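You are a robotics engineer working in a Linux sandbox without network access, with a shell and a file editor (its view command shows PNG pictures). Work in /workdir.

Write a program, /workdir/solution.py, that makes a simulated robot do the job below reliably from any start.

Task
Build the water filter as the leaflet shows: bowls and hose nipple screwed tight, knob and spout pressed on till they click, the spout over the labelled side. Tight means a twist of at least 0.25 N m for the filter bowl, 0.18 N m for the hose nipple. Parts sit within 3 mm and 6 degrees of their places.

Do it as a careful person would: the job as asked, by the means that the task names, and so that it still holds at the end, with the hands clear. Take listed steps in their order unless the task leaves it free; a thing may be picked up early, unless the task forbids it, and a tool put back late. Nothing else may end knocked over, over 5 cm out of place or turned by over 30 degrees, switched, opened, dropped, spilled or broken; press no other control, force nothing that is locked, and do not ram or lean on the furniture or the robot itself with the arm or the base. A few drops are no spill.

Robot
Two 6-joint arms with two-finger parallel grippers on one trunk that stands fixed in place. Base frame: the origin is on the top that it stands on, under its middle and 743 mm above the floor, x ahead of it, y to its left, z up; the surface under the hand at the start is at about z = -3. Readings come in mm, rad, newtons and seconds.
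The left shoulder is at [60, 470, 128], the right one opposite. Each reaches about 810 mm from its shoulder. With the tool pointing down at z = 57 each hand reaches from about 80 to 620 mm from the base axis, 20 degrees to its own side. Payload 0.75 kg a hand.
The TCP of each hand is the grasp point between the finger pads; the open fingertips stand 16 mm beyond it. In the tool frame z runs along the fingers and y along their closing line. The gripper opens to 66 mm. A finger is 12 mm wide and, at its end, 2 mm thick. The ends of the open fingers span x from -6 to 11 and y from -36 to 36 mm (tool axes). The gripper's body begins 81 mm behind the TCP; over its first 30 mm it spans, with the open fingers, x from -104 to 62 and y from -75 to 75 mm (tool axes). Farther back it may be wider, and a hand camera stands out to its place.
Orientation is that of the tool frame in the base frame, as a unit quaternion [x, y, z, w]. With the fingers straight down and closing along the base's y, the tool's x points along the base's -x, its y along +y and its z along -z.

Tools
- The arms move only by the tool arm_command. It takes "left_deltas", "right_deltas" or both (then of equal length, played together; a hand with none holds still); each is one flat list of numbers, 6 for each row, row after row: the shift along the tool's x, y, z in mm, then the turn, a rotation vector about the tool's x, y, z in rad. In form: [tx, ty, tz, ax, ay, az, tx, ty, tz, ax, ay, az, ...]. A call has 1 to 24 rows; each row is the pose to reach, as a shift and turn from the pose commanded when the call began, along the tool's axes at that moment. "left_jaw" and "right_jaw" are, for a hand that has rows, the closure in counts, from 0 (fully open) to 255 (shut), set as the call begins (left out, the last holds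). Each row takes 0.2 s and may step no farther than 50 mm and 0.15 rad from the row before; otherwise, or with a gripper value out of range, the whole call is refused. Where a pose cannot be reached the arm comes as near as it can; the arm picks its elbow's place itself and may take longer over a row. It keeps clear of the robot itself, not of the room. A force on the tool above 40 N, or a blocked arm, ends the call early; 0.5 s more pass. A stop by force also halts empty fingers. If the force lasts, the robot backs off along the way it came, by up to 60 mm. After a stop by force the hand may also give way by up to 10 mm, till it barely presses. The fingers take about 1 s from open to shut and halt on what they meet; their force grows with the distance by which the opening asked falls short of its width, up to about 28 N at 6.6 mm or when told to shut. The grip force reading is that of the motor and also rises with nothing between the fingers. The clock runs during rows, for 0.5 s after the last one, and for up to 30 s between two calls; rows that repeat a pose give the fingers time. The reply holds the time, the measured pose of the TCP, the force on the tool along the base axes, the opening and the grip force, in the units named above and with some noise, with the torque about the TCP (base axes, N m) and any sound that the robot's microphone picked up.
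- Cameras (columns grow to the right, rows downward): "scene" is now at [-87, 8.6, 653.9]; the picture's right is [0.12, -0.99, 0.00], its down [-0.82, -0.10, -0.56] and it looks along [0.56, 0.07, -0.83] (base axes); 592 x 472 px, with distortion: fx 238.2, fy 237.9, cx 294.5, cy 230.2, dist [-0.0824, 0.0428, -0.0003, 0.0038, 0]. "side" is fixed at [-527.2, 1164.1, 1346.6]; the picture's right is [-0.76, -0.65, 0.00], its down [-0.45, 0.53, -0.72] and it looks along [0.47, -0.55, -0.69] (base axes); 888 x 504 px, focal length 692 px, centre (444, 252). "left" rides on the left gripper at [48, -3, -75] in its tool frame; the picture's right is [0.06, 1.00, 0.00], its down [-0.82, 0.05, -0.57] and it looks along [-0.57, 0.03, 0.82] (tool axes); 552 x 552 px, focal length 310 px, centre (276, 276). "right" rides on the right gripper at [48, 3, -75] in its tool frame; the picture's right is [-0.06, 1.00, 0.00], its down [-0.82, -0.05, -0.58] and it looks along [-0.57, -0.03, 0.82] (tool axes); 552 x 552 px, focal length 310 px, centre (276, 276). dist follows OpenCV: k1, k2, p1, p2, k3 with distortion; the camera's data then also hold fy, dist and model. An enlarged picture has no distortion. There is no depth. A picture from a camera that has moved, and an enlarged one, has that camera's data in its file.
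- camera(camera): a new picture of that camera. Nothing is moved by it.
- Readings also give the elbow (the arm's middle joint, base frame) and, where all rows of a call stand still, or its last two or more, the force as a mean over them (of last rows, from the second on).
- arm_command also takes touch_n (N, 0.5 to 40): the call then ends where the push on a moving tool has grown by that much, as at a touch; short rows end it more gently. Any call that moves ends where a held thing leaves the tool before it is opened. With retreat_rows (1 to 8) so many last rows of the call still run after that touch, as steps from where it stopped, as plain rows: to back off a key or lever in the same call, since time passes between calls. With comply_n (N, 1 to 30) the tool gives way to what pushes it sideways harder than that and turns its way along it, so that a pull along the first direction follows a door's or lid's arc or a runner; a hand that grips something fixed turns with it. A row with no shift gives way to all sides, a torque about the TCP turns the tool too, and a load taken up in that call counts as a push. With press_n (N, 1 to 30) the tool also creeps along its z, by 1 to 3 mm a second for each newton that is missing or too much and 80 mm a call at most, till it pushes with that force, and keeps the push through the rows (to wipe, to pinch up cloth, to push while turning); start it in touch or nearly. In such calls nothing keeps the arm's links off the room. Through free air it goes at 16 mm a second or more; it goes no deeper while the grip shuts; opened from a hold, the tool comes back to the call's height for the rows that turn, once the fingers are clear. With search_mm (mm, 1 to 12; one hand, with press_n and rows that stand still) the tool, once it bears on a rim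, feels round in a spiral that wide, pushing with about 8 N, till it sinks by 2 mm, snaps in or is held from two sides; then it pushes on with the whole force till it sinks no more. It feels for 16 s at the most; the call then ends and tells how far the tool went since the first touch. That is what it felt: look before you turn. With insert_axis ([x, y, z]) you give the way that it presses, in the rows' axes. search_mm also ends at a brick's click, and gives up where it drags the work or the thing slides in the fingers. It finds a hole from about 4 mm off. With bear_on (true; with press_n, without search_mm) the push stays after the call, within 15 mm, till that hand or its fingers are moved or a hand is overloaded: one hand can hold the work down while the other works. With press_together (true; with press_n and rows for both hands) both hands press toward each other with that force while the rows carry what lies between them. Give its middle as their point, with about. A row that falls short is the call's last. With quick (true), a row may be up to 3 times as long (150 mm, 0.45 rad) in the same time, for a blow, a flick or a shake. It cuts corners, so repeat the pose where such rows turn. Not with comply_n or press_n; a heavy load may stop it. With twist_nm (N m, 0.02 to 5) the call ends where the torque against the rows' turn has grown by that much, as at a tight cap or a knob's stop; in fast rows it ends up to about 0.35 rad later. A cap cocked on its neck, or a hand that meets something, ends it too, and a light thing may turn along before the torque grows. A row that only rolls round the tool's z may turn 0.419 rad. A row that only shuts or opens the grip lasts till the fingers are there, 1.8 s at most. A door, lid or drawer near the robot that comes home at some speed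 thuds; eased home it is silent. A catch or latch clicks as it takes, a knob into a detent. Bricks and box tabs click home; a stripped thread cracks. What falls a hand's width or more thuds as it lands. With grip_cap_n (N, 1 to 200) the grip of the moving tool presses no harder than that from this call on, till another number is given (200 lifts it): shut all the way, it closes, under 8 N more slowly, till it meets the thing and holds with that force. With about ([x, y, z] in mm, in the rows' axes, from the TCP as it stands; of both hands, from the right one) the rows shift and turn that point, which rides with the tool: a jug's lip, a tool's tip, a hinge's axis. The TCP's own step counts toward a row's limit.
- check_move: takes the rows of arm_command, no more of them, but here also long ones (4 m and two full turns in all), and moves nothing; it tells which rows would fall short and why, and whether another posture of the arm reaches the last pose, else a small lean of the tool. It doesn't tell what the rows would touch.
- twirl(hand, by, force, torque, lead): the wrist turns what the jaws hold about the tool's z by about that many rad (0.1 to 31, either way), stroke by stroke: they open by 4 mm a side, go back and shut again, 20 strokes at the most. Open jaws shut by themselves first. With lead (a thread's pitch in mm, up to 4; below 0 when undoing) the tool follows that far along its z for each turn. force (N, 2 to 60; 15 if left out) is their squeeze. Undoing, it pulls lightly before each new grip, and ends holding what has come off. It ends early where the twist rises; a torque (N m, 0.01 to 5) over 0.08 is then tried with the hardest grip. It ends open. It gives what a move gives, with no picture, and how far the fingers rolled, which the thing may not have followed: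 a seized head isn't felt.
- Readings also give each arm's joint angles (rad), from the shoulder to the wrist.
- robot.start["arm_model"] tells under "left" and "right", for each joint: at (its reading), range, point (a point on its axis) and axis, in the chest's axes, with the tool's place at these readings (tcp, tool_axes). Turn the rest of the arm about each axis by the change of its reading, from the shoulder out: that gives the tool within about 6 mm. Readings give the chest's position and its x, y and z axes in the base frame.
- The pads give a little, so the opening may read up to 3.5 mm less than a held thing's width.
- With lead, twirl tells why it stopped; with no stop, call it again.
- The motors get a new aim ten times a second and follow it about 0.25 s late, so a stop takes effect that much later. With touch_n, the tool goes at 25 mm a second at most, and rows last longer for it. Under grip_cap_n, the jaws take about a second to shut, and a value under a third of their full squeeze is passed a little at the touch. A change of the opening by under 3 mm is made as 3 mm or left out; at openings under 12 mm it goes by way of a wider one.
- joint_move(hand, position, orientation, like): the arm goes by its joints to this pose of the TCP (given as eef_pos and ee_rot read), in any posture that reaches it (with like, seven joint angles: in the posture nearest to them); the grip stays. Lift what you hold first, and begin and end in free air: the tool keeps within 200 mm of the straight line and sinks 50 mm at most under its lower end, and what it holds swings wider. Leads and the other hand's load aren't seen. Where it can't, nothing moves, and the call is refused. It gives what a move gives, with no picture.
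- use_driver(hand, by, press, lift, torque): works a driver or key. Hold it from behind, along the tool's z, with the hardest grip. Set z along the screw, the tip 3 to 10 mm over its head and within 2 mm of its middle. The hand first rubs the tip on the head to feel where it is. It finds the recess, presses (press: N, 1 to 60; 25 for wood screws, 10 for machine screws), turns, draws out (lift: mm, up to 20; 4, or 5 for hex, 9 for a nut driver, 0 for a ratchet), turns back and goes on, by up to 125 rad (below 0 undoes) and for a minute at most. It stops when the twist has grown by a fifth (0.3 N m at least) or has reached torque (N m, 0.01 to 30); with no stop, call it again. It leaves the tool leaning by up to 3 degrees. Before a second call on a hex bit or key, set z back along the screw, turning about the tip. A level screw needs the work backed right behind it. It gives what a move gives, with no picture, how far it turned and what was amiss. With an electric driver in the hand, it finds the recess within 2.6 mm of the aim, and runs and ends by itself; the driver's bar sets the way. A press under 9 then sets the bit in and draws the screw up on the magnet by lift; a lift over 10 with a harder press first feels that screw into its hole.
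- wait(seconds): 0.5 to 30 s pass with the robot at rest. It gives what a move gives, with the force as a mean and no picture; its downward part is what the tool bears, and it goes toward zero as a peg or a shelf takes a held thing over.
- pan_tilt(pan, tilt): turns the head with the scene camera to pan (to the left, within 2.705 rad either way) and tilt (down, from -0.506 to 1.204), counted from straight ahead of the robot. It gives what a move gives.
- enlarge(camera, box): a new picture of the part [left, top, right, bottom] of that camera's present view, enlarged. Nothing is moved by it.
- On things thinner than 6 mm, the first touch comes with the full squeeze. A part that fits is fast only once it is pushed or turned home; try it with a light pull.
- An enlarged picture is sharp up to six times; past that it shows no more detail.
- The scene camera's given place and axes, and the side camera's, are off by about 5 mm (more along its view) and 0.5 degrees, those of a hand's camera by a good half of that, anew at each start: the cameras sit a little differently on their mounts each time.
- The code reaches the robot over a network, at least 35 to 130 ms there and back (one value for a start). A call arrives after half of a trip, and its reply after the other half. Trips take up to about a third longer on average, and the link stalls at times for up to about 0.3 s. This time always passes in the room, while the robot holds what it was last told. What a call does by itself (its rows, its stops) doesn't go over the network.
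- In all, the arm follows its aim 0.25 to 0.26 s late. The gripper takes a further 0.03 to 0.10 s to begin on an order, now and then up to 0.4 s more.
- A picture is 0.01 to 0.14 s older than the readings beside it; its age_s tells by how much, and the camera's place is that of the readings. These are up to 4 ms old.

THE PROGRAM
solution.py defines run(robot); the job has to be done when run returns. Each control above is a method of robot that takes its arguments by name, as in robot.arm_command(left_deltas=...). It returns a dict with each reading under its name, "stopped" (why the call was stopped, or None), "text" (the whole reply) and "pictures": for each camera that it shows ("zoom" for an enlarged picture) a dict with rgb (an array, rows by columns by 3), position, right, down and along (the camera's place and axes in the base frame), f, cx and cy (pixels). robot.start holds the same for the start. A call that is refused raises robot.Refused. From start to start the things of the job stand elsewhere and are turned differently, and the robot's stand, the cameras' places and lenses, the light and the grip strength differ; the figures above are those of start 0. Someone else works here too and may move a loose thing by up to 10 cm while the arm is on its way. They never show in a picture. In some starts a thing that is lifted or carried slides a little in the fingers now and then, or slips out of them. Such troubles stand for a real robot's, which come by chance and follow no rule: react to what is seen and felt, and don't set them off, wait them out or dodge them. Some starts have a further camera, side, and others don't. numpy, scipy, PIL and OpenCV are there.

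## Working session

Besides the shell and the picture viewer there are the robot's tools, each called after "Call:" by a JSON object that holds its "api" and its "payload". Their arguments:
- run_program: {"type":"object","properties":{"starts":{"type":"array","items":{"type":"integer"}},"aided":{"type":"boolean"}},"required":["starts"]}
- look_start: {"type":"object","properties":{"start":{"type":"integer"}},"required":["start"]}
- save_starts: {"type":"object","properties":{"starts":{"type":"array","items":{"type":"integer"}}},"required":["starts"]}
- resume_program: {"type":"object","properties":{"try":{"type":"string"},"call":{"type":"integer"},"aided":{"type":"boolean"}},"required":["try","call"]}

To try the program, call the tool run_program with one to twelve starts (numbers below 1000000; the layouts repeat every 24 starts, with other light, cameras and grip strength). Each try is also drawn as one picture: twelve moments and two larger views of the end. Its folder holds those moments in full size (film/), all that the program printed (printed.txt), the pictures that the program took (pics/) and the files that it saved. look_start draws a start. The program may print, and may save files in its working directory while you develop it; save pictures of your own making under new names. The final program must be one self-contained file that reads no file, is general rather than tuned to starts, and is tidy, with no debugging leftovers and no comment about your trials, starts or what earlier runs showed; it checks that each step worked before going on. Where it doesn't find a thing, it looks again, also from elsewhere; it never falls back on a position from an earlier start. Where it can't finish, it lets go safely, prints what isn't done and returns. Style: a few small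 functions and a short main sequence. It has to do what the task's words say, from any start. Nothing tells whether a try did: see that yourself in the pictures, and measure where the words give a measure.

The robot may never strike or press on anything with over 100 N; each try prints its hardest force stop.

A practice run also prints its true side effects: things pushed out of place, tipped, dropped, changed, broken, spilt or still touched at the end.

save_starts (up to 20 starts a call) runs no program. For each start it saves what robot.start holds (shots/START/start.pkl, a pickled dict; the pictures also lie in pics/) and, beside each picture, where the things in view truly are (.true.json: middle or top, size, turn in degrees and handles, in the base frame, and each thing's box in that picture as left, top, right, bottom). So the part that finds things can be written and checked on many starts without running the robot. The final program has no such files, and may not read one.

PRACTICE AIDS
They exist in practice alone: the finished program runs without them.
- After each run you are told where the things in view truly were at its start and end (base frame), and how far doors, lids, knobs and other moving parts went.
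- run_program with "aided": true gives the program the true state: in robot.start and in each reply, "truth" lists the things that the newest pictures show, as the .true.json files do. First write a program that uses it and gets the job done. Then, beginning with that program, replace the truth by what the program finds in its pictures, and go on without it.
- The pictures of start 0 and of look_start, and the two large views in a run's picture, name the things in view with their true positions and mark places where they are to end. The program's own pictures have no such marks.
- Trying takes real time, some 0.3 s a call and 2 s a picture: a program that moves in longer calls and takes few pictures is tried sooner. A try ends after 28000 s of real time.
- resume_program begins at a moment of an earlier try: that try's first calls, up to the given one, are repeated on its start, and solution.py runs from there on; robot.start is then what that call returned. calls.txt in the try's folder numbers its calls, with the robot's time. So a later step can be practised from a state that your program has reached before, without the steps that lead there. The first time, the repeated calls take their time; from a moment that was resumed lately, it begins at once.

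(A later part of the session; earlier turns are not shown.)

```bash
cd /workdir && cat src/a_core.py src/b_see.py src/c_parts.py
```

```text
"""Builds the water filter with two arms.

The filter head is the yardstick: both arms and all cameras are calibrated on it, and every part
is then found, taken, measured in the hand, fitted and checked by matching outlines to pictures.
Lengths are in mm, angles in rad, and poses are 4 x 4 matrices.
"""
import itertools
import re
from dataclasses import dataclass

import cv2
import numpy as np
from numpy.linalg import inv, norm
from scipy.sparse.csgraph import dijkstra
from scipy.spatial.transform import Rotation

X, Y, Z = range(3)
DEG = np.pi / 180
RANDOM = np.random.default_rng(0)


class Trouble(Exception):
    """A step did not work."""


# ------------------------------------------------------------------ poses and fitting

def to_pose(vector):
    """The pose(s) for a shift followed by a rotation vector."""
    vector = np.asarray(vector, float)
    pose = np.tile(np.eye(4), vector.shape[:-1] + (1, 1))
    turns = Rotation.from_rotvec(vector[..., 3:].reshape(-1, 3)).as_matrix()
    pose[..., :3, :3] = turns.reshape(vector.shape[:-1] + (3, 3))
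    pose[..., :3, 3] = vector[..., :3]
    return pose


def to_vector(pose):
    turns = Rotation.from_matrix(pose[..., :3, :3].reshape(-1, 3, 3)).as_rotvec()
    return np.concatenate([pose[..., :3, 3], turns.reshape(pose.shape[:-2] + (3,))], -1)


def shift(x=0.0, y=0.0, z=0.0):
    offset = np.stack(np.broadcast_arrays(x, y, z), -1)
    pose = np.tile(np.eye(4), offset.shape[:-1] + (1, 1))
    pose[..., :3, 3] = offset
    return pose


def spin(axis, angle):
    pose = np.tile(np.eye(4), np.shape(angle) + (1, 1))
    a, b = (axis + 1) % 3, (axis + 2) % 3
    pose[..., a, a] = pose[..., b, b] = np.cos(angle)
    pose[..., b, a], pose[..., a, b] = np.sin(angle), -np.sin(angle)
    return pose


def apply(pose, points):
    """The points (n x 3) carried by the pose(s)."""
    return points @ np.swapaxes(pose[..., :3, :3], -1, -2) + pose[..., None, :3, 3]


def origin(pose):
    return pose[..., :3, 3]


def lean(pose):
    """The angle between a pose's z axis and the vertical."""
    return np.arccos(np.clip(pose[..., 2, 2], -1, 1))


def unit(vectors):
    return vectors / (norm(vectors, axis=-1, keepdims=True) + 1e-9)


def righted(pose, up=(0, 0, 1)):
    """The pose(s), turned on the spot so that their own direction `up` is vertical."""
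    vertical = pose[..., 2, :3]
    turn = unit(np.cross(up, vertical)) * np.arccos(np.clip(vertical @ up, -1, 1))[..., None]
    return pose @ to_pose(np.concatenate([np.zeros_like(turn), turn], -1))


def best(entries):
    """The one of some (score, ...) entries that has the highest score."""
    return max(entries, key=lambda entry: entry[0])


def jacobian(function, x, step=1e-4):
    value = function(x)
    return np.stack([function(x + d) - value for d in step * np.eye(len(x))], -1) / step


def solve(misses, x, outlier, rounds=3):
    """Robust least squares for unknowns of unit spread; misses over `outlier` count less."""
    for _ in range(rounds):
        miss, slope = misses(x), jacobian(misses, x)
        weighted = slope.T / (1 + (miss / outlier) ** 2)
        x = x - np.linalg.solve(weighted @ slope + np.eye(len(x)), weighted @ miss + x)
    return x


# ------------------------------------------------------------------ the arms' kinematics

LOWEST = np.array([-2.2, -1.7, 0.42, -2.0, 0.3, -2.97])
HIGHEST = np.array([2.2, 1.15, 2.95, 2.0, 2.12, 2.97])
SOFTNESS = np.array([0, 0.16, 0.18, 0.2, 0.6, 0]) * DEG  # per N m
ELBOW_OFFSET, LINK, HAND_LENGTH = 59.55, 300.0, 199.7


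def frames(q):
    """Elbow, wrist and tool poses, seen from the shoulder, for joint angles q."""
    q = np.moveaxis(q, -1, 0)
    elbow = spin(Z, q[0]) @ spin(Y, q[1]) @ shift(ELBOW_OFFSET, 0, LINK) @ spin(Y, q[2])
    wrist = elbow @ shift(z=LINK) @ spin(Z, q[3]) @ spin(Y, q[4])
    return elbow, wrist, wrist @ spin(Z, q[5]) @ shift(z=HAND_LENGTH)


def joint_angles(tool):
    """The joint angles for tool pose(s) seen from the shoulder; out of reach, the arm is straight."""
    x, y, z = np.moveaxis(origin(tool) - HAND_LENGTH * tool[..., :3, 2], -1, 0)
    upper, skew = np.hypot(ELBOW_OFFSET, LINK), np.arctan2(ELBOW_OFFSET, LINK)
    cosine = (x * x + y * y + z * z - upper ** 2 - LINK ** 2) / (2 * upper * LINK)
    bend = np.arccos(np.clip(cosine, -1, 1))
    swing = np.arctan2(y, x)
    pitch = np.arctan2(np.hypot(x, y), z) - np.arctan2(LINK * np.sin(bend), upper + LINK * np.cos(bend))
    hand = spin(Y, -pitch - bend) @ spin(Z, -swing) @ tool
    return np.stack([swing, pitch - skew, bend + skew, np.arctan2(hand[..., 1, 2], hand[..., 0, 2]),
                     lean(hand), np.arctan2(hand[..., 2, 1], -hand[..., 2, 0])], -1)


def sag(q, load=0.0):
    """How far the soft joints give way to the arm's weight and to a load, in N, at the tool."""
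    def energy(angles):
        return 1e-3 * np.dot([8.4, 8.4, 3.3 + load], [frame[2, 3] for frame in frames(angles)])
    return -jacobian(energy, q) * SOFTNESS


# ------------------------------------------------------------------ shapes
# A piece gives its outline as an eye sees it: points, and normals that point away from the piece.

def circle(count):
    angles = np.arange(count) * 2 * np.pi / count
    return np.c_[np.cos(angles), np.sin(angles), np.zeros(count)]


class Lathe:
    """A solid of revolution about z; its profile (radius, height) runs anticlockwise."""
    GRID = 4

    def __init__(self, profile, centre=(0, 0, 0), tinted=True):
        self.profile, self.centre, self.tinted = np.array(profile, float), np.array(centre, float), tinted
        self.sides = np.roll(self.profile, -1, 0) - self.profile
        self.normals = unit(self.sides[:, ::-1] * [1, -1])
        self.low = np.array([0, self.profile[:, 1].min() - 1])
        corners = np.round((self.profile - self.low) * self.GRID).astype(np.int32)
        self.section = cv2.fillPoly(np.zeros(corners.max(0)[::-1] + 3, np.uint8), [corners], 1)

    def hides(self, points, eye):
        middle = self.centre + [0, 0, self.profile[:, 1].mean()]
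        size, way = norm(self.profile - [0, self.profile[:, 1].mean()], axis=1).max(), unit(eye - points)
        steps = np.maximum(((middle - points) * way).sum(1)[:, None] + np.arange(-size, size, 1.3), 2)
        sight = points[:, None] - self.centre + way[:, None] * steps[..., None]
        cell = (np.stack([np.hypot(sight[..., 0], sight[..., 1]), sight[..., 2]], -1) - self.low) * self.GRID
        cell = np.clip(cell + 0.5, 0, np.array(self.section.shape[::-1]) - 1).astype(int)
        return self.section[cell[..., 1], cell[..., 0]].any(1)

    def outline(self, eye):
        local, up = eye - self.centre, np.array([0, 0, 1.0])
        found = []
        for (r, z), side, before, after in zip(self.profile, self.sides, np.roll(self.normals, 1, 0), self.normals):
            if r > 0 and before[0] * after[1] > before[1] * after[0] + 0.05:
                spokes = circle(int(16 + 1.5 * r))
                points = spokes * r + up * z
                sight = local - points
                faces = [spokes * n[0] + up * n[1] for n in (before, after)]
                facing = [(face * sight).sum(1) > 0 for face in faces]
                shows = (facing[0] != facing[1]) | (facing[0] & (before @ after < 0.4))
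                outward = unit(faces[0] + faces[1])
                normals = unit(np.cross(np.cross(up, spokes), sight))
                normals *= np.sign((normals * outward).sum(1))[:, None]
                found.append(np.c_[points, normals, outward][shows])
            if after[0] > 0.3 and norm(side) > 3:
                cosine = (after[0] * r - after[1] * (local[2] - z)) / (after[0] * norm(local[:2]) + 1e-9)
                steps = [r, z] + np.linspace(0, 1, int(norm(side) / 2.5) + 3)[1:-1, None] * side
                for sign in (-1, 1) if abs(cosine) < 1 else ():
                    angle = np.arctan2(local[1], local[0]) + sign * np.arccos(cosine)
                    plane = np.array([[np.cos(angle), np.sin(angle), 0], up])
                    found.append(np.c_[steps @ plane, np.tile(after @ plane, (len(steps), 2))])
        found = np.vstack(found)
        points = found[:, :3] + self.centre
        shows = ~self.hides(points + 0.5 * found[:, 6:], eye)
        return points[shows], found[shows, 3:6]


class Block:
    """A flat polygon, or a convex solid of which the given edges may show."""
    tinted = False

    def __init__(self, corners, edges=((0, 1), (1, 2), (2, 3), (3, 0)), spacing=7.0):
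        self.corners, self.edges, self.spacing = np.array(corners, float), edges, spacing

    def outline(self, eye):
        found = [np.zeros((0, 6))]
        for a, b in self.corners[np.array(self.edges)]:
            normal = unit(np.cross(b - a, eye - a))
            offsets = (self.corners - a) @ normal
            if offsets.min() > -1e-4 or offsets.max() < 1e-4:
                points = np.linspace(a, b, int(norm(b - a) / self.spacing) + 3)[1:-1]
                found.append(np.c_[points, np.tile(-np.sign(offsets.sum()) * normal, (len(points), 1))])
        return np.hsplit(np.vstack(found), 2)


class Tube:
    """A bent pipe."""
    tinted = False

    def __init__(self, line, radius):
        self.line, self.radius = np.array(line, float), radius

    def outline(self, eye):
        normals = unit(np.cross(np.gradient(self.line, axis=0), eye - self.line))
        normals = np.r_[normals, -normals]
        return np.r_[self.line, self.line] + self.radius * normals, normals


class Shape:
    """Pieces made to a scale; its core is some points inside the pieces that have its colour."""

    def __init__(self, pieces, colour='', scale=1.0):
        self.pieces, self.colour, self.scale = pieces, colour, scale
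        rims = [piece.outline(np.array([x, 0, 400])) for piece in pieces if piece.tinted for x in (-250, 250)]
        core = np.vstack([points - 1.8 * normals for points, normals in rims] or [np.zeros(3)])
        self.core = scale * core[::len(core) // 30 + 1]

    def outline(self, eye):
        points, normals = zip(*(piece.outline(eye / self.scale) for piece in self.pieces))
        return np.vstack(points) * self.scale, np.vstack(normals)

    def hides(self, points, eye):
        solids = [piece for piece in self.pieces if isinstance(piece, Lathe)]
        return np.any([solid.hides(points / self.scale, eye / self.scale) for solid in solids], 0)


def rectangle(x0, x1, y0, y1, z):
    return [(x0, y0, z), (x1, y0, z), (x1, y1, z), (x0, y1, z)]


def finger_section(opening, back):
    """The corners of the left finger's cross-section, so far back from its tip, in tool axes."""
    return np.array(rectangle(-1.55 - 0.356 * back, 8.61 + 0.195 * back, opening / 2 + 0.12 + 0.098 * back,
                              opening / 2 + 0.94 + 0.461 * back, 17.06 - back))


def fingers(opening, length):
    corners = np.r_[finger_section(opening, 0), finger_section(opening, length)]
    edges = [(k, (k + 1) % 4) for k in range(4)] + [(k, k + 4) for k in range(4)]
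    return Shape([Block(corners * [1, side, 1], edges, 1.5) for side in (1, -1)])


# ------------------------------------------------------------------ pictures

COLOURS = {  # hue in degrees, saturation and value: each from, to
    'blue': ((185, 255), (0.35, 1), (0.12, 1)),
    'green': ((75, 175), (0.3, 1), (0.1, 1)),
    'red': ((335, 388), (0.5, 1), (0.15, 1)),
    'orange': ((355, 405), (0.45, 1), (0.2, 1)),
    'black': ((0, 360), (0, 1), (0, 0.3)),
    'grey': ((0, 360), (0, 0.3), (0.13, 0.8)),
    'white': ((0, 360), (0, 0.35), (0.3, 1)),
    '': ((0, 360), (0, 1), (0, 1)),
}


class View:
    """An undistorted picture with the pose of its camera; it should show at `least` that share of a thing."""

    def __init__(self, picture, pose, least=0.7):
        self.pose, self.focal, self.least = pose, picture['f'], least
        self.centre = np.array([picture['cx'], picture['cy']]) - 0.5
        self.rgb = cv2.GaussianBlur(picture['rgb'].astype(np.float32), (0, 0), 0.8)
        self.clear = np.zeros(self.rgb.shape[:2], np.uint8)
        self.clear[4:-4, 4:-4] = 1
        self.blockers, self.layers = [], {}

    def project(self, points):
        local = (points - origin(self.pose)) @ self.pose[:3, :3]
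        return local[..., :2] / np.maximum(local[..., 2:], 5) * self.focal + self.centre

    def density(self, point):
        """Pixels per mm at a point."""
        return self.focal / max((point - origin(self.pose)) @ self.pose[:3, 2], 30)

    def mask(self, corners):
        hull = cv2.convexHull(np.round(self.project(corners)).astype(np.int32))
        cv2.fillConvexPoly(self.clear, hull, 0)
        cv2.polylines(self.clear, [hull], True, 0, int(1.6 * self.density(corners[0])) + 3)

    def read(self, layer, pixels):
        x, y = (np.clip(pixels[..., k] + 0.5, 0, layer.shape[1 - k] - 1).astype(int) for k in (0, 1))
        return layer[y, x]

    def shows(self, points):
        return self.read(self.clear, self.project(points)) > 0

    def tint(self, colour):
        if colour not in self.layers:
            hue, saturation, value = cv2.split(cv2.cvtColor(self.rgb / 255, cv2.COLOR_RGB2HSV))
            (h0, h1), (s0, s1), (v0, v1) = COLOURS[colour]
            self.layers[colour] = (((hue - h0) % 360 <= h1 - h0) & (s0 <= saturation) & (saturation <= s1)
                                   & (v0 <= value) & (value <= v1))
        return self.layers[colour]

    def agreement(self, pixels, across, blur):
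        """From -1 to 1: how well the edges near the pixels run square to the directions `across`."""
        blur = 1.5 ** round(np.log(max(blur, 1)) / np.log(1.5))
        if blur not in self.layers:
            slope = (cv2.Sobel(self.rgb, -1, 1, 0) + 1j * cv2.Sobel(self.rgb, -1, 0, 1)) / 8
            square = (slope ** 2).sum(2)
            sums = np.dstack([square.real, square.imag, (abs(slope) ** 2).sum(2)]).astype(np.float32)
            sums = cv2.GaussianBlur(sums, (0, 0), blur)
            self.layers[blur] = np.int8(np.round(127 * sums[..., :2] / (sums[..., 2:] + 6 + 14 / blur)))
        grain, square = self.read(self.layers[blur], pixels), (across @ [1, 1j]) ** 2 / 127
        return grain[..., 0] * square.real + grain[..., 1] * square.imag

    def outline(self, shape, pose):
        """The points of the shape's unhidden outline, and its normals in the picture."""
        points, normals = shape.outline(origin(inv(pose) @ self.pose))
        shows = np.ones(len(points), bool)
        for blocker, place in self.blockers:
            seen_from = inv(place)
            shows &= ~blocker.hides(apply(seen_from @ pose, points + 0.5 * normals), origin(seen_from @ self.pose))
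        points, normals = points[shows], normals[shows]
        across = self.project(apply(pose, points + 0.1 * normals)) - self.project(apply(pose, points))
        return points, unit(across)


def colour_match(view, shape, poses):
    """Scores, up to 1, for how much of the shape has its colour at each pose."""
    pixels = view.project(apply(poses, shape.core))
    clear = view.read(view.clear, pixels)
    share = (clear * view.read(view.tint(shape.colour), pixels)).sum(-1) / np.maximum(clear.sum(-1), 0.4 * len(shape.core))
    return np.minimum(share / 0.7, 1) if shape.colour else np.ones_like(share)


def match(view, shape, poses, slack):
    """Scores, up to 1, for how well the shape fits the picture at many like poses, within `slack` mm."""
    middle = poses[len(poses) // 2]
    points, across = (column[::len(column) // 90 + 1] for column in view.outline(shape, middle))
    pixels = view.project(apply(poses, points))
    clear = view.read(view.clear, pixels)
    agreement = (clear * view.agreement(pixels, across, slack * view.density(origin(middle)))).sum(1)
    return agreement / np.maximum(clear.sum(1), max(view.least * len(points), 10)) * colour_match(view, shape, poses)


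def search(view, shape, pose, grid, count, slack=1.5):
    """The best `count` scores and poses for the shape, shifted from a pose by each point of a grid."""
    grid = grid[view.shows(grid + apply(pose, shape.core).mean(0))]
    blocks, found = grid // 45 @ [1000, 1, 0], []
    for block in np.unique(blocks):
        poses = shift(*grid[blocks == block].T) @ pose
        poses = poses[colour_match(view, shape, poses) > 0.5]
        if len(poses):
            scores = match(view, shape, poses, slack)
            found.append((scores.max(), poses[scores.argmax()].copy()))
    return [(score, pose) for score, pose in apart(found)[:count] if score > 0.15]


def apart(found, gap=25):
    """The (score, pose, ...) entries, best first, without those that lie close to a better one."""
    kept = []
    for entry in sorted(found, key=lambda entry: -entry[0]):
        if all(norm(origin(entry[1] - other[1])[:2]) > gap for other in kept):
            kept.append(entry)
    return kept


def hunt(views, shape, pose, spread, frame, slack):
    """A coarse fit: tries ever narrower clouds of poses, spread about `frame` by `spread`."""
    mean, cloud = np.zeros(6), np.diag(spread)
    for share in np.geomspace(slack, 0.7, 7):
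        tries = mean + RANDOM.normal(size=(1201, 6)) @ cloud
        tries[600] = mean
        poses = frame @ to_pose(tries) @ inv(frame) @ pose
        kept = tries[np.argsort(sum(match(view, shape, poses, share) for view in views))[-40:]]
        mean, cloud = kept.mean(0), 1.2 * np.linalg.cholesky(np.cov(kept.T) + np.diag(0.02 * spread + 1e-7) ** 2).T
    return frame @ to_pose(mean) @ inv(frame) @ pose


@dataclass
class Edges:
    """Outline points, and where their edges were found in a picture."""
    view: View
    points: np.ndarray
    pixels: np.ndarray
    across: np.ndarray
    density: float
    expected: float

    def misses(self, pose):
        """How far, in mm, the points at this pose lie from their edges."""
        return ((self.view.project(apply(pose, self.points)) - self.pixels) * self.across).sum(1) / self.density


def find_edges(view, shape, pose, reach):
    points, across = view.outline(shape, pose)
    density = view.density(apply(pose, points).mean(0) if len(points) else origin(pose))
    pixels = view.project(apply(pose, points))
    clear = view.read(view.clear, pixels) > 0
    expected = max(clear.sum(), 0.35 * len(points), 15)
    points, across, pixels = points[clear], across[clear], pixels[clear]
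    if not len(points):
        return Edges(view, points, pixels, across, density, expected)
    span = max(1.5, reach * density)
    steps = np.arange(-int(2 * span) - 3, int(2 * span) + 4) / 2
    line = (pixels[:, None] + across[:, None] * steps[:, None]).astype(np.float32)
    colours = cv2.remap(view.rgb, line, None, cv2.INTER_LINEAR, borderMode=cv2.BORDER_REPLICATE)
    jump = norm(colours[:, 4:] - colours[:, :-4], axis=2)
    left, peak, right, steps = jump[:, :-2], jump[:, 1:-1], jump[:, 2:], steps[3:-3]
    merit = (peak >= left) * (peak >= right) * peak / (peak + 15) * (1 - 0.4 * (steps / span) ** 2)
    pick = np.arange(len(points)), merit.argmax(1)
    between = 0.25 * (left - right)[pick] / np.minimum((left - 2 * peak + right)[pick], -1e-6)
    pixels = pixels + across * (steps[pick[1]] + np.clip(between, -0.5, 0.5))[:, None]
    good = (merit[pick] > 0.2) & (view.agreement(pixels, across, 1.5) > 0.2) & (view.read(view.clear, pixels) > 0)
    return Edges(view, points[good], pixels[good], across[good], density, expected)


def refine(views, shape, pose, spread, frame=None, reaches=(2.5, 1.6, 1.0, 0.6)):
    """Fits a pose to the edges; it is known within `spread` about `frame`. Also gives the share of edges that fit."""
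    frame = pose if frame is None else frame
    rest = inv(frame) @ pose

    def posed(x):
        return frame @ to_pose(x * spread) @ rest

    x = np.zeros(6)
    for reach in reaches:
        found = [find_edges(view, shape, posed(x), reach) for view in views]
        grains = [max(0.2, 0.25 * reach, 0.5 / edges.density) for edges in found]
        x = solve(lambda x: np.concatenate([edges.misses(posed(x)) / (1.5 * grain)
                                            for edges, grain in zip(found, grains)]), x, 0.7, 2)
    fits = sum((abs(edges.misses(posed(x))) < 2 * grain).sum() for edges, grain in zip(found, grains))
    return posed(x), fits / sum(edges.expected for edges in found)


# ------------------------------------------------------------------ the filter, at scale 1
# Head axes: the origin is in the floor of the middle socket, y points to the inlet, the labels lie toward -x.

HEAD_HEIGHT, PLATE_HEIGHT = 39.3, 38.6  # over the table
SOCKETS = [(0, 101), (0, 0), (0, -101)]
INLET, OUTLET, STEM = (-0.3, 184.1), (-37.3, -188.2), (26.5, -188.3)
SOCKET_RING = [(34, 0), (39, 0), (39, 13.75), (36, 13.75), (34, 11.5)]
SPIGOT = [(0, 0), (7.5, 0), (7.5, 13.6), (4.1, 19.8), (0, 19.8)]
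SPOUT_COLLAR = [(12.6, 16), (12.6, 40), (10.6, 40.8), (4.9, 43.7)]
STAND_BOSS = [(0, -6), (19.2, -6), (19.2, 16)]
SPOUT_LINE = ([(0, 0, z) for z in np.linspace(48, 138, 25)]
              + [(32 - 32 * np.cos(a), 0, 141 + 32 * np.sin(a)) for a in np.linspace(0, np.pi, 26)]
              + [(64, 0, z) for z in np.linspace(137, 127, 4)])

SPOUT_LEAN = shift(-0.5) @ spin(Y, 0.03)  # in its stand
LEAFLET_LEAN = spin(Y, -60 * DEG)
RACK_HEIGHT, STAND_HEIGHT = 16.8, 20.0

PIECES = {
    'socket': [Lathe(SOCKET_RING), Lathe(SPIGOT)],
    'head': [Lathe(profile, (*place, 0)) for place in SOCKETS for profile in (SOCKET_RING, SPIGOT)]
    + [Lathe([(7.3, 0), (11.1, 0), (11.1, 19.9), (8.8, 19.9), (7.3, 18.4)], (*INLET, 0), False),
       Block(rectangle(-68.84, 57.65, -228.4, 217.3, -2.27))]
    + [Block(rectangle(-64.08, -52.75, y - 31.14, y + 31.14, 0)) for _, y in SOCKETS[1:]],
    'sieve': [Lathe([(0, 14.7), (10.25, 14.7), (10.25, 17.9), (4.4, 17.9), (4.4, 28.4), (0, 28.4)])],
    'nipple': [Lathe([(0, 0), (16, 0), (16, 22.4), (13.8, 26.8), (5.6, 26.8), (5.6, 39.8), (4.9, 47), (0, 47)])],
    'seal': [Lathe([30.33, 0] + 2.15 * circle(12)[:, :2] + [0, 2.15])],
    'cartridge': [Lathe([(8.45, 0), (22.2, 0), (22.2, 106.2), (9.65, 106.2), (8.45, 104.6)])],
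    'plug': [Lathe([(0, 0), (6.6, 0), (7.6, 2), (7.6, 10.5), (15.9, 10.5), (15.9, 13.7), (6.7, 13.7), (6.7, 26.4),
                    (0, 26.4)])],
    'bowl': [Lathe([(28, 0), (32.8, 0), (32.8, 18.6), (28, 18.6)]),
             Lathe([(0, 124.4), (21.05, 124.4), (21.05, 128.7), (19.9, 128.7), (19, 148.1), (0, 148.1)])],
    'knob': [Lathe([(0, 0), (16.2, 0), (16.2, 20.2), (14.5, 22.7), (0, 22.7)])],
    'spout': [Lathe([(0, 0), (5, 0), (6, 1.5), (6, 16), *SPOUT_COLLAR, (0, 43.7)]), Tube(SPOUT_LINE, 4.9)],
    'leaflet': [Block(apply(LEAFLET_LEAN, np.array(rectangle(0, 307, -215, 215, 0))))],
    'arc': [Tube(SPOUT_LINE[25:], 4.9)],
    'boss': [Lathe([*STAND_BOSS, (0, 16)])],
    'post': [Lathe([*STAND_BOSS, *SPOUT_COLLAR, (4.9, 100), (0, 100)])],
    'stand': [Lathe([*STAND_BOSS, *SPOUT_COLLAR, (0, 43.7)]), Block(rectangle(-37.5, 37.5, -37.5, 37.5, -6), spacing=3),
              Tube(apply(SPOUT_LEAN, np.array(SPOUT_LINE)), 4.9)],
}

FALLEN = {  # how a part that has fallen over lies or leans
    'sieve': [shift(z=6.3) @ spin(Y, 76 * DEG), shift(z=17.7) @ spin(Y, 119 * DEG)],
    'nipple': [shift(z=15.7) @ spin(Y, 90 * DEG)],
    'seal': [],
    'cartridge': [spin(Y, angle * DEG) @ shift(-22.2) for angle in (90, 72, 54, 36)],
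    'plug': [shift(z=4.9) @ spin(Y, 48 * DEG), shift(z=20.9) @ spin(Y, 126 * DEG)],
    'bowl': [spin(Y, angle * DEG) @ shift(-33) for angle in (90, 72, 54, 36)],
    'knob': [shift(z=15.7) @ spin(Y, 90 * DEG)],
    'spout': [shift(z=14.9) @ spin(X, side * 93.3 * DEG) for side in (1, -1)],
}


@dataclass
class Kind:
    """A sort of part. Its own heights count from its foot; the last four are its foot's, in head axes."""
    form: str
    colour: str
    count: int
    usual: float  # the score of a clear sighting
    radius: float
    height: float
    waist: float  # the width that the fingers take
    floor: float  # how far down the fingertips go
    force: float  # the most that it is pushed in with while it is held, in N
    top: float  # where it is clear of all that stands in its place
    mouth: float  # where it begins to go in
    rest: float  # where it is let go
    seat: float  # where it ends


KINDS = {
    'sieve': Kind('sieve', 'green', 1, 0.53, 10.4, 28.4, 9.2, 20.8, 8, 19.9, 19.9, 5.1, 5.1),
    'nipple': Kind('nipple', 'grey', 1, 0.52, 15.8, 47.2, 31.6, 10, 0, 33.4, 23, 17, 12.3),
    'seal': Kind('seal', 'red', 3, 0.63, 32.5, 4.3, 4.3, -1.8, 0, 19.8, 17, 17, -0.45),
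    'sediment cartridge': Kind('cartridge', 'white', 1, 0.82, 22.3, 106.2, 44.6, 88, 8, 19.8, 19.8, -0.7, -0.7),
    'carbon cartridge': Kind('cartridge', 'black', 1, 0.82, 22.3, 106.2, 44.6, 88, 8, 19.8, 19.8, -0.7, -0.7),
    'clay cartridge': Kind('cartridge', 'orange', 1, 0.78, 22.3, 106.2, 44.6, 88, 8, 19.8, 19.8, -0.7, -0.7),
    'plug': Kind('plug', 'blue', 3, 0.62, 15.9, 26.4, 13.3, 17.3, 28, 105.5, 105.5, 94.8, 94.8),
    'bowl': Kind('bowl', 'white', 3, 0.8, 33.5, 148.7, 41, 133, 0, 121.4, 13.75, 10.3, 3.3),
    'knob': Kind('knob', 'blue', 1, 0.87, 15.9, 22.7, 31.8, 9, 12, 21.6, 21.6, 10.2, 9.2),
    'spout': Kind('spout', '', 1, 0.5, 13, 178, 9.8, 45, 16, 18.5, 18.5, 4.5, 2.5),
}
```

```bash
cd /workdir && cat src/d_move.py
```

```text
# ------------------------------------------------------------------ the robot

def camera_pose(picture):
    pose = shift(*picture['position'])
    pose[:3, :3] = Rotation.from_matrix(np.c_[picture['right'], picture['down'], picture['along']]).as_matrix()
    return pose


class Link:
    """The robot, its arms and its newest readings."""

    def __init__(self, robot):
        self.robot, self.readings, self.clicked = robot, robot.start, False
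        self.arms = [Arm(self, name) for name in ('left', 'right')]

    def call(self, control, **arguments):
        try:
            reply = getattr(self.robot, control)(**arguments)
        except self.robot.Refused as refusal:
            raise Trouble(f'{control} was refused: {refusal}') from refusal
        if 'left_eef_pos' in reply:
            self.readings = reply
        self.clicked |= bool(re.search('^heard.*(snap|click)', reply['text'], re.MULTILINE))
        return reply


class Camera:
    """Takes enlarged pictures, which have no distortion, and evens out their colours."""

    def __init__(self, link, name, picture):
        self.link, self.name, self.lens, self.gain = link, name, View(picture, np.eye(4)), np.ones(3)

    def shoot(self, pose, point, radius):
        local = apply(inv(pose), point[None])[0]
        size = np.array(self.lens.clear.shape[::-1])
        half = size / 2 * np.clip(2 * radius * self.lens.density(local) / size[0], 1 / 6, 1)
        middle = np.clip(self.lens.project(local), half, size - half)
        box = [int(edge) for edge in np.r_[middle - half, middle + half]]
        picture = self.link.call('enlarge', camera=self.name, box=box)['pictures']['zoom']
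        return dict(picture, rgb=picture['rgb'] * self.gain)


class Arm:
    """One arm. Joint angles are as they are read; poses are the true ones, as far as `errors` tells."""
    PARKED = np.array([0, -0.47, 1.71, 0, 1.9, 0])
    LEAST_STEP = np.array([0.12, 0.12, 0.12, 0.03, 0.03, 0.2]) * DEG

    def __init__(self, link, name):
        self.link, self.name = link, name
        self.shoulder = shift(60, 470 if name == 'left' else -470, 128)
        picture = link.readings['pictures'][name]
        self.camera, self.bracket = Camera(link, name, picture), inv(self.reading) @ camera_pose(picture)
        self.errors = np.zeros(18)  # of the shoulder's pose, the joints' zeros and the camera's mount
        self.droop, self.friction = np.zeros(6), np.array([0.38, 0.15, 0.2, 0.1, 0.08, 0.3]) * DEG
        self.aim, self.aim_known, self.opening = self.reading, False, 66.0
        self.part = self.held = self.source = None  # what it holds, its pose in tool axes, and where it was

    @property
    def reading(self):
        pose = shift(*self.link.readings[self.name + '_eef_pos'])
        pose[:3, :3] = Rotation.from_quat(self.link.readings[self.name + '_ee_rot']).as_matrix()
        return pose

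    @property
    def q(self):
        return joint_angles(inv(self.shoulder) @ self.reading)

    @property
    def pose(self):
        return self.tool(self.q)

    @property
    def gap(self):
        return self.link.readings[self.name + '_opening']

    @property
    def force(self):
        return norm(self.link.readings[self.name + '_force'])

    @property
    def twist(self):
        return self.link.readings[self.name + '_ft_torque'][2]

    @property
    def parked(self):
        return abs(self.q - self.PARKED).max() < 0.1

    def links(self, q):
        base = self.shoulder @ to_pose(self.errors[:6])
        return [base @ frame for frame in frames(q + self.errors[6:12])]

    def tool(self, q):
        return self.links(q)[2]

    def mount(self):
        return self.bracket @ to_pose(self.errors[12:])

    def angles(self, tool):
        return joint_angles(inv(self.shoulder @ to_pose(self.errors[:6])) @ tool) - self.errors[6:12]

    def look(self, point, radius, masked=True, least=0.35):
        """A view of what lies round a point, without what the fingers cover."""
        picture = self.camera.shoot(self.pose @ self.mount(), point, radius)
        tool = self.tool(joint_angles(inv(self.shoulder) @ camera_pose(picture) @ inv(self.bracket)))
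        view = View(picture, tool @ self.mount(), least)
        if masked:
            self.mask(view)
        return view

    def mask(self, view):
        for finger in fingers(self.gap, 75).pieces:
            view.mask(apply(view.pose @ inv(self.mount()), finger.corners))

    def hulls(self):
        """Sets of points that enclose the arm, piece by piece."""
        elbow, wrist, tool = self.links(self.q)
        star = unit(np.array(list(itertools.product((-1, 0, 1), repeat=3))))
        joints = origin(np.array([self.shoulder, elbow, wrist, tool @ shift(z=-130)]))
        return ([np.vstack([a + 48 * star, b + 48 * star]) for a, b in zip(joints, joints[1:])]
                + [apply(tool, ball[:3] + (ball[3] + 3) * star) for ball in HAND_BALLS]
                + [apply(tool, finger.corners) for finger in fingers(self.gap, 75).pieces])

    def send(self, aims, **options):
        """Commands poses in as few calls as it takes; tells why it was stopped, if it was."""
        rows = []
        for before, after in zip([self.aim, *aims], aims):
            step = to_vector(inv(before) @ after)
            count = 1 if abs(step[:5]).max() < 1e-6 else int(max(norm(step[:3]) / 49, norm(step[3:]) / 0.147)) + 1
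            rows.extend(before @ to_pose(np.linspace(0, step, count + 1)[1:]))
        for batch in np.array_split(rows, (len(rows) + 23) // 24):
            deltas = {self.name + '_deltas': to_vector(inv(self.aim) @ batch).ravel().tolist(),
                      self.name + '_jaw': int(round(255 * (1 - self.opening / 66)))}
            stopped = self.link.call('arm_command', **deltas, **options)['stopped']
            if stopped:
                for arm in self.link.arms:
                    arm.aim, arm.aim_known = arm.reading, False
                return stopped
            self.aim = batch[-1]
        return None

    def aim_for(self, q, way, give=0):
        """The command that brings the joints, turning this way, to q; their friction grows with their load."""
        sagging = sag(q)
        return self.shoulder @ frames(q + give - sagging - self.droop + (self.friction + abs(sagging) / 2) * way)[2]

    def follow(self, path, free=True):
        """Runs through joint angles, aiming past sag and friction; in free air it learns both."""
        self.take_aim()
        at, aims = self.q, []
        for q in path:
            way = np.sign(q - at) * (abs(q - at) > 0.7 * self.LEAST_STEP)
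            at = np.where(way, q, at)
            aims.append(self.aim_for(q, way))
        stopped = self.send(aims + aims[-1:])
        if stopped:
            raise Trouble(f'the {self.name} arm was stopped: {stopped}')
        if free:
            miss = np.clip(self.q - path[-1], -DEG, DEG) * abs(way)
            self.droop = np.clip(self.droop + 0.5 * miss, -0.7 * DEG, 0.7 * DEG)
            self.friction = np.clip(self.friction - 0.15 * miss * way, 0, 0.7 * DEG)

    def travel(self, path, room):
        """Goes along a path of joint angles: gently at both ends, and slowly where there is little room."""
        tools = self.tool(path)
        steps = to_vector(inv(tools[:-1]) @ tools[1:])
        lasts = np.maximum(norm(steps[:, :3], axis=1) / 42, norm(steps[:, 3:], axis=1) / 0.135)
        way = np.r_[0, np.cumsum(lasts / np.clip(room[1:] / 50, 0.25, 1))]
        rows = np.arange(int(way[-1] + 3.5))
        pace = np.cumsum(np.minimum(1, np.minimum(0.35 + 0.35 * rows, 0.04 + 0.3 * rows[::-1] ** 1.5)))
        self.follow(np.transpose([np.interp(pace / pace[-1] * way[-1], way, angle) for angle in path.T]))

    def glide(self, goal, step=15, free=True):
        """Goes straight to a pose."""
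        start = self.pose
        way = to_vector(inv(start) @ goal)
        count = int(max(norm(way[:3]) / step, norm(way[3:]) / 0.1) * 1.4) + 1
        shares = np.sin(np.linspace(0, np.pi / 2, count + 1)[1:, None])
        self.follow(self.within_reach(start @ to_pose(shares * way)), free)

    def within_reach(self, tools):
        q = self.angles(tools)
        if (q < LOWEST - [0, 0, 0.15, 0.5, 0.15, 0.07]).any() or (q > HIGHEST + 0.06).any():
            raise Trouble(f'a pose is beyond the {self.name} arm')
        return q

    def eased(self, tool):
        """The pose, leaned about the pinch as far as it takes to keep the elbow a little bent."""
        shoulder = origin(shift(z=HAND_LENGTH) @ inv(tool) @ self.shoulder @ to_pose(self.errors[:6]))
        axis = np.cross(unit(shoulder), [0, 0, 1])
        turn = max(norm(shoulder) - 598, 0) / (HAND_LENGTH + PINCH[2]) * axis / (axis @ axis)
        return tool @ to_pose(np.r_[PINCH, turn]) @ shift(*-PINCH)

    def nudge(self, goal, tip, free=True):
        """A small step to a pose. Big joints rest where theirs is too small, and the wrist makes up for them at the tip."""
        q = self.within_reach(goal)
        rest = (self.q - q) * (abs(self.q - q) < self.LEAST_STEP) * [1, 1, 1, 0, 0, 0]
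        slope = jacobian(lambda angles: apply(self.tool(angles), tip[None])[0, :2], q)
        wrist = slope[:, 3:5]
        rest[3:5] = -np.linalg.solve(wrist.T @ wrist + 900 * np.eye(2), wrist.T @ slope @ rest)
        self.follow([q + rest], free)

    def miss(self, goal, tip):
        return (apply(self.pose, tip[None]) - apply(goal, tip[None]))[0]

    def settle(self, goal, tip, sideways, upward=1.2):
        """Nudges until the tip (in tool axes) is so close to where the goal has it."""
        for attempt in range(14):
            miss = self.miss(goal, tip) / (1 + 0.08 * attempt)
            if norm(miss[:2]) < sideways and abs(miss[2]) < upward:
                return
            self.nudge(goal, tip)

    def push(self, q, force):
        """Bears straight down with about this force, from a posture in touch."""
        give = sag(q, force) - sag(q)
        return self.send([self.aim_for(q, np.sign(give) * (abs(give) > self.LEAST_STEP), give)])

    def grip(self, opening, squeeze=200):
        self.opening = min(opening, 66)
        self.send([self.aim], grip_cap_n=squeeze)

    def roll(self, angle, pace=0.41, **options):
        count = int(abs(angle) / pace) + 1
        return self.send(list(self.aim @ spin(Z, np.linspace(0, angle, count + 1)[1:])), **options)

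    def take_aim(self):
        """Makes the commanded pose known, as it is not at the start or after a stop of either arm."""
        if not self.aim_known:
            aim = self.shoulder @ frames(self.q - sag(self.q))[2]
            try:
                self.link.call('joint_move', hand=self.name, position=origin(aim).tolist(),
                               orientation=Rotation.from_matrix(aim[:3, :3]).as_quat().tolist(),
                               like=list(self.link.readings[self.name + '_joint angles']))
            except Trouble:
                return
            self.aim, self.aim_known, self.droop = aim, True, np.zeros(6)

    def withdraw(self):
        """Draws the hand up and in, then swings it aside: safe before anything has been seen."""
        drawn_in = np.where([1, 0, 0, 0, 0, 1], self.q, self.PARKED)
        self.travel(np.r_[np.linspace(self.q, drawn_in, 40), np.linspace(drawn_in, self.PARKED, 40)], np.full(80, 50))


# ------------------------------------------------------------------ keeping clear

PINCH = np.array([3.5, 0, 13.0])  # where the pads meet a part, in tool axes
HAND_BALLS = np.array([(x, y, -86, 15) for x in (-18, 7) for y in np.linspace(-63, 63, 7)]
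                      + [(x, 0, -85, 15) for x in (32, 49)] + [(x, 0, -111, 28) for x in (-45, -66, -87)]
                      + [(0, 0, z, 42) for z in (-125, -160, -200)], float)
NO_LOAD = np.zeros((0, 4))
BERTH, WIDE_BERTH = 22, 45


@dataclass
class Solid:
    """A prism about the z axis of its pose: a rectangle of half sizes `half`, grown by `radius`."""
    pose: np.ndarray
    radius: float
    bottom: float
    top: float
    half: tuple = (0, 0)

    def distance(self, points):
        local = (points - origin(self.pose)) @ self.pose[:3, :3]
        x, y = abs(local[..., 0]) - self.half[0], abs(local[..., 1]) - self.half[1]
        side = np.hypot(np.maximum(x, 0), np.maximum(y, 0)) + np.minimum(np.maximum(x, y), 0) - self.radius
        over = np.maximum(local[..., 2] - self.top, self.bottom - local[..., 2])
        return np.hypot(np.maximum(side, 0), np.maximum(over, 0)) + np.minimum(np.maximum(side, over), 0)


def clearances(arm, q, opening, solids, load=NO_LOAD):
    """How far hand, forearm and load keep from each solid at each q; the very fingertips may touch."""
    tips = [np.c_[finger_section(opening, back) * [1, side, 1], np.full(4, min(back / 3 - 4, 3))]
            for back in (0, 6, 13, 22, 33, 45, 58, 72) for side in (1, -1)]
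    balls = np.vstack([*tips, HAND_BALLS, load])
    elbow, _, tool = arm.links(q)
    points = np.concatenate([apply(tool, balls[:, :3]), apply(elbow, np.outer(np.arange(50, 300, 50), [0, 0, 1]))], -2)
    radii = np.r_[balls[:, 3], np.full(5, 40)]
    room = np.full(q.shape[:-1] + (len(solids),), 80.0)
    for k, solid in enumerate(solids):
        near = solid.distance(origin(tool) - 60 * tool[..., :3, 2]) < 290
        if near.any():
            room[near, k] = (solid.distance(points[near]) - radii).min(-1)
    return room


def reachable(q):
    return ((q > LOWEST) & (q < HIGHEST)).all(-1)


def waypoints(arm, ends, up):
    """Postures to go by between two others: over and behind both, and high between them."""
    between = ends[0] + np.clip(RANDOM.uniform(-0.5, 1.5, (300, 1)), 0, 1) * (ends[1] - ends[0])
    aside = RANDOM.normal(size=(2, 300)) * RANDOM.uniform(0, 100, 300)
    tools = arm.tool(between) if up is None else righted(arm.tool(between), up)
    high = arm.angles(shift(*aside, RANDOM.uniform(10, 280, 300)) @ tools)
    back, up = np.mgrid[0:121:40, 0:161:40].reshape(2, -1)[:, 1:, None]
    exits = arm.angles(shift(z=up) @ arm.tool(ends) @ shift(z=-back)).reshape(-1, 6)
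    stops = np.vstack([exits, high[abs(high - between)[:, 5] < 1.5], np.where([1, 0, 0, 0, 0, 1], ends, arm.PARKED)])
    return stops[reachable(stops)]


def route(arm, goal, solids, opening, load=NO_LOAD, up=None, berth=BERTH):
    """A clear way to the goal, as joint angles, and the room along it; `up` (tool axes) is kept from tipping."""
    ends = np.array([arm.q, goal])
    end_room, end_tools = clearances(arm, ends, opening, solids, load) - 2, arm.tool(ends)

    def length(a, b):
        return norm((b - a) * [450, 450, 350, 220, 220, 120], axis=-1)

    def leg(a, b, step):
        return np.linspace(a, b, int(length(a, b) / step) + 3)

    def clear(q):
        tools = arm.tool(q)
        needed = np.min(end_room + berth / 110 * norm(origin(tools[:, None] - end_tools), axis=2, keepdims=True), 1)
        fine = (clearances(arm, q, opening, solids, load) >= np.minimum(needed, berth)).all(1)
        if up is not None:
            fine &= np.arccos(0.999 * tools[:, 2, :3] @ up) < np.arccos(0.999 * end_tools[:, 2, :3] @ up).max() + 0.35
        return fine

    stops = waypoints(arm, ends, up)
    stops = np.vstack([ends, stops[clear(stops)]])
    lengths, checked = length(stops[:, None], stops) + 60, set()
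    for _ in range(400):
        onward = dijkstra(lengths, indices=1, return_predecessors=True)[1]
        if onward[0] < 0:
            break
        way = [0]
        while way[-1] != 1:
            a, b = way[-1], onward[way[-1]]
            if (a, b) not in checked and not clear(leg(stops[a], stops[b], 14)).all():
                lengths[a, b] = lengths[b, a] = np.inf
                break
            checked.add((a, b))
            way.append(b)
        else:
            path = np.vstack([leg(a, b, 6) for a, b in zip(stops[way], stops[way[1:]])])
            return path, clearances(arm, path, opening, solids, load).min(1)
    if berth > 4:
        return route(arm, goal, solids, opening, load, up if berth > 8 else None, berth / 2)
    raise Trouble(f'the {arm.name} arm finds no clear way')


def strain(arm, tools, opening, solids):
    """What each row of tool poses costs the arm as a straight move: infinite if it can't be done."""
    q = arm.angles(tools)
    fine = reachable(q).all(1) & (np.ptp(q[..., 5], axis=1) < 1)
    costs = np.full(len(q), np.inf)
    if fine.any():
        q = q[fine]
        room = clearances(arm, q, opening, solids).min(1)
        awkward = (4 * np.maximum(0.9 - q[..., 2], 0) + 0.5 * abs(q[..., 3]) + 3 * np.maximum(0.8 - q[..., 4], 0)
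                   + 0.12 * abs(q[..., 5]) + 3 * np.maximum(abs(q[..., 5]) - 2.6, 0))
        tight = (np.maximum(14 - room, 0) ** 2 / 25 + 5 * np.maximum(1 - room, 0)).sum(1)
        costs[fine] = np.where(room.min(1) > -1.5, awkward.max(1) + tight, np.inf)
    return costs
```

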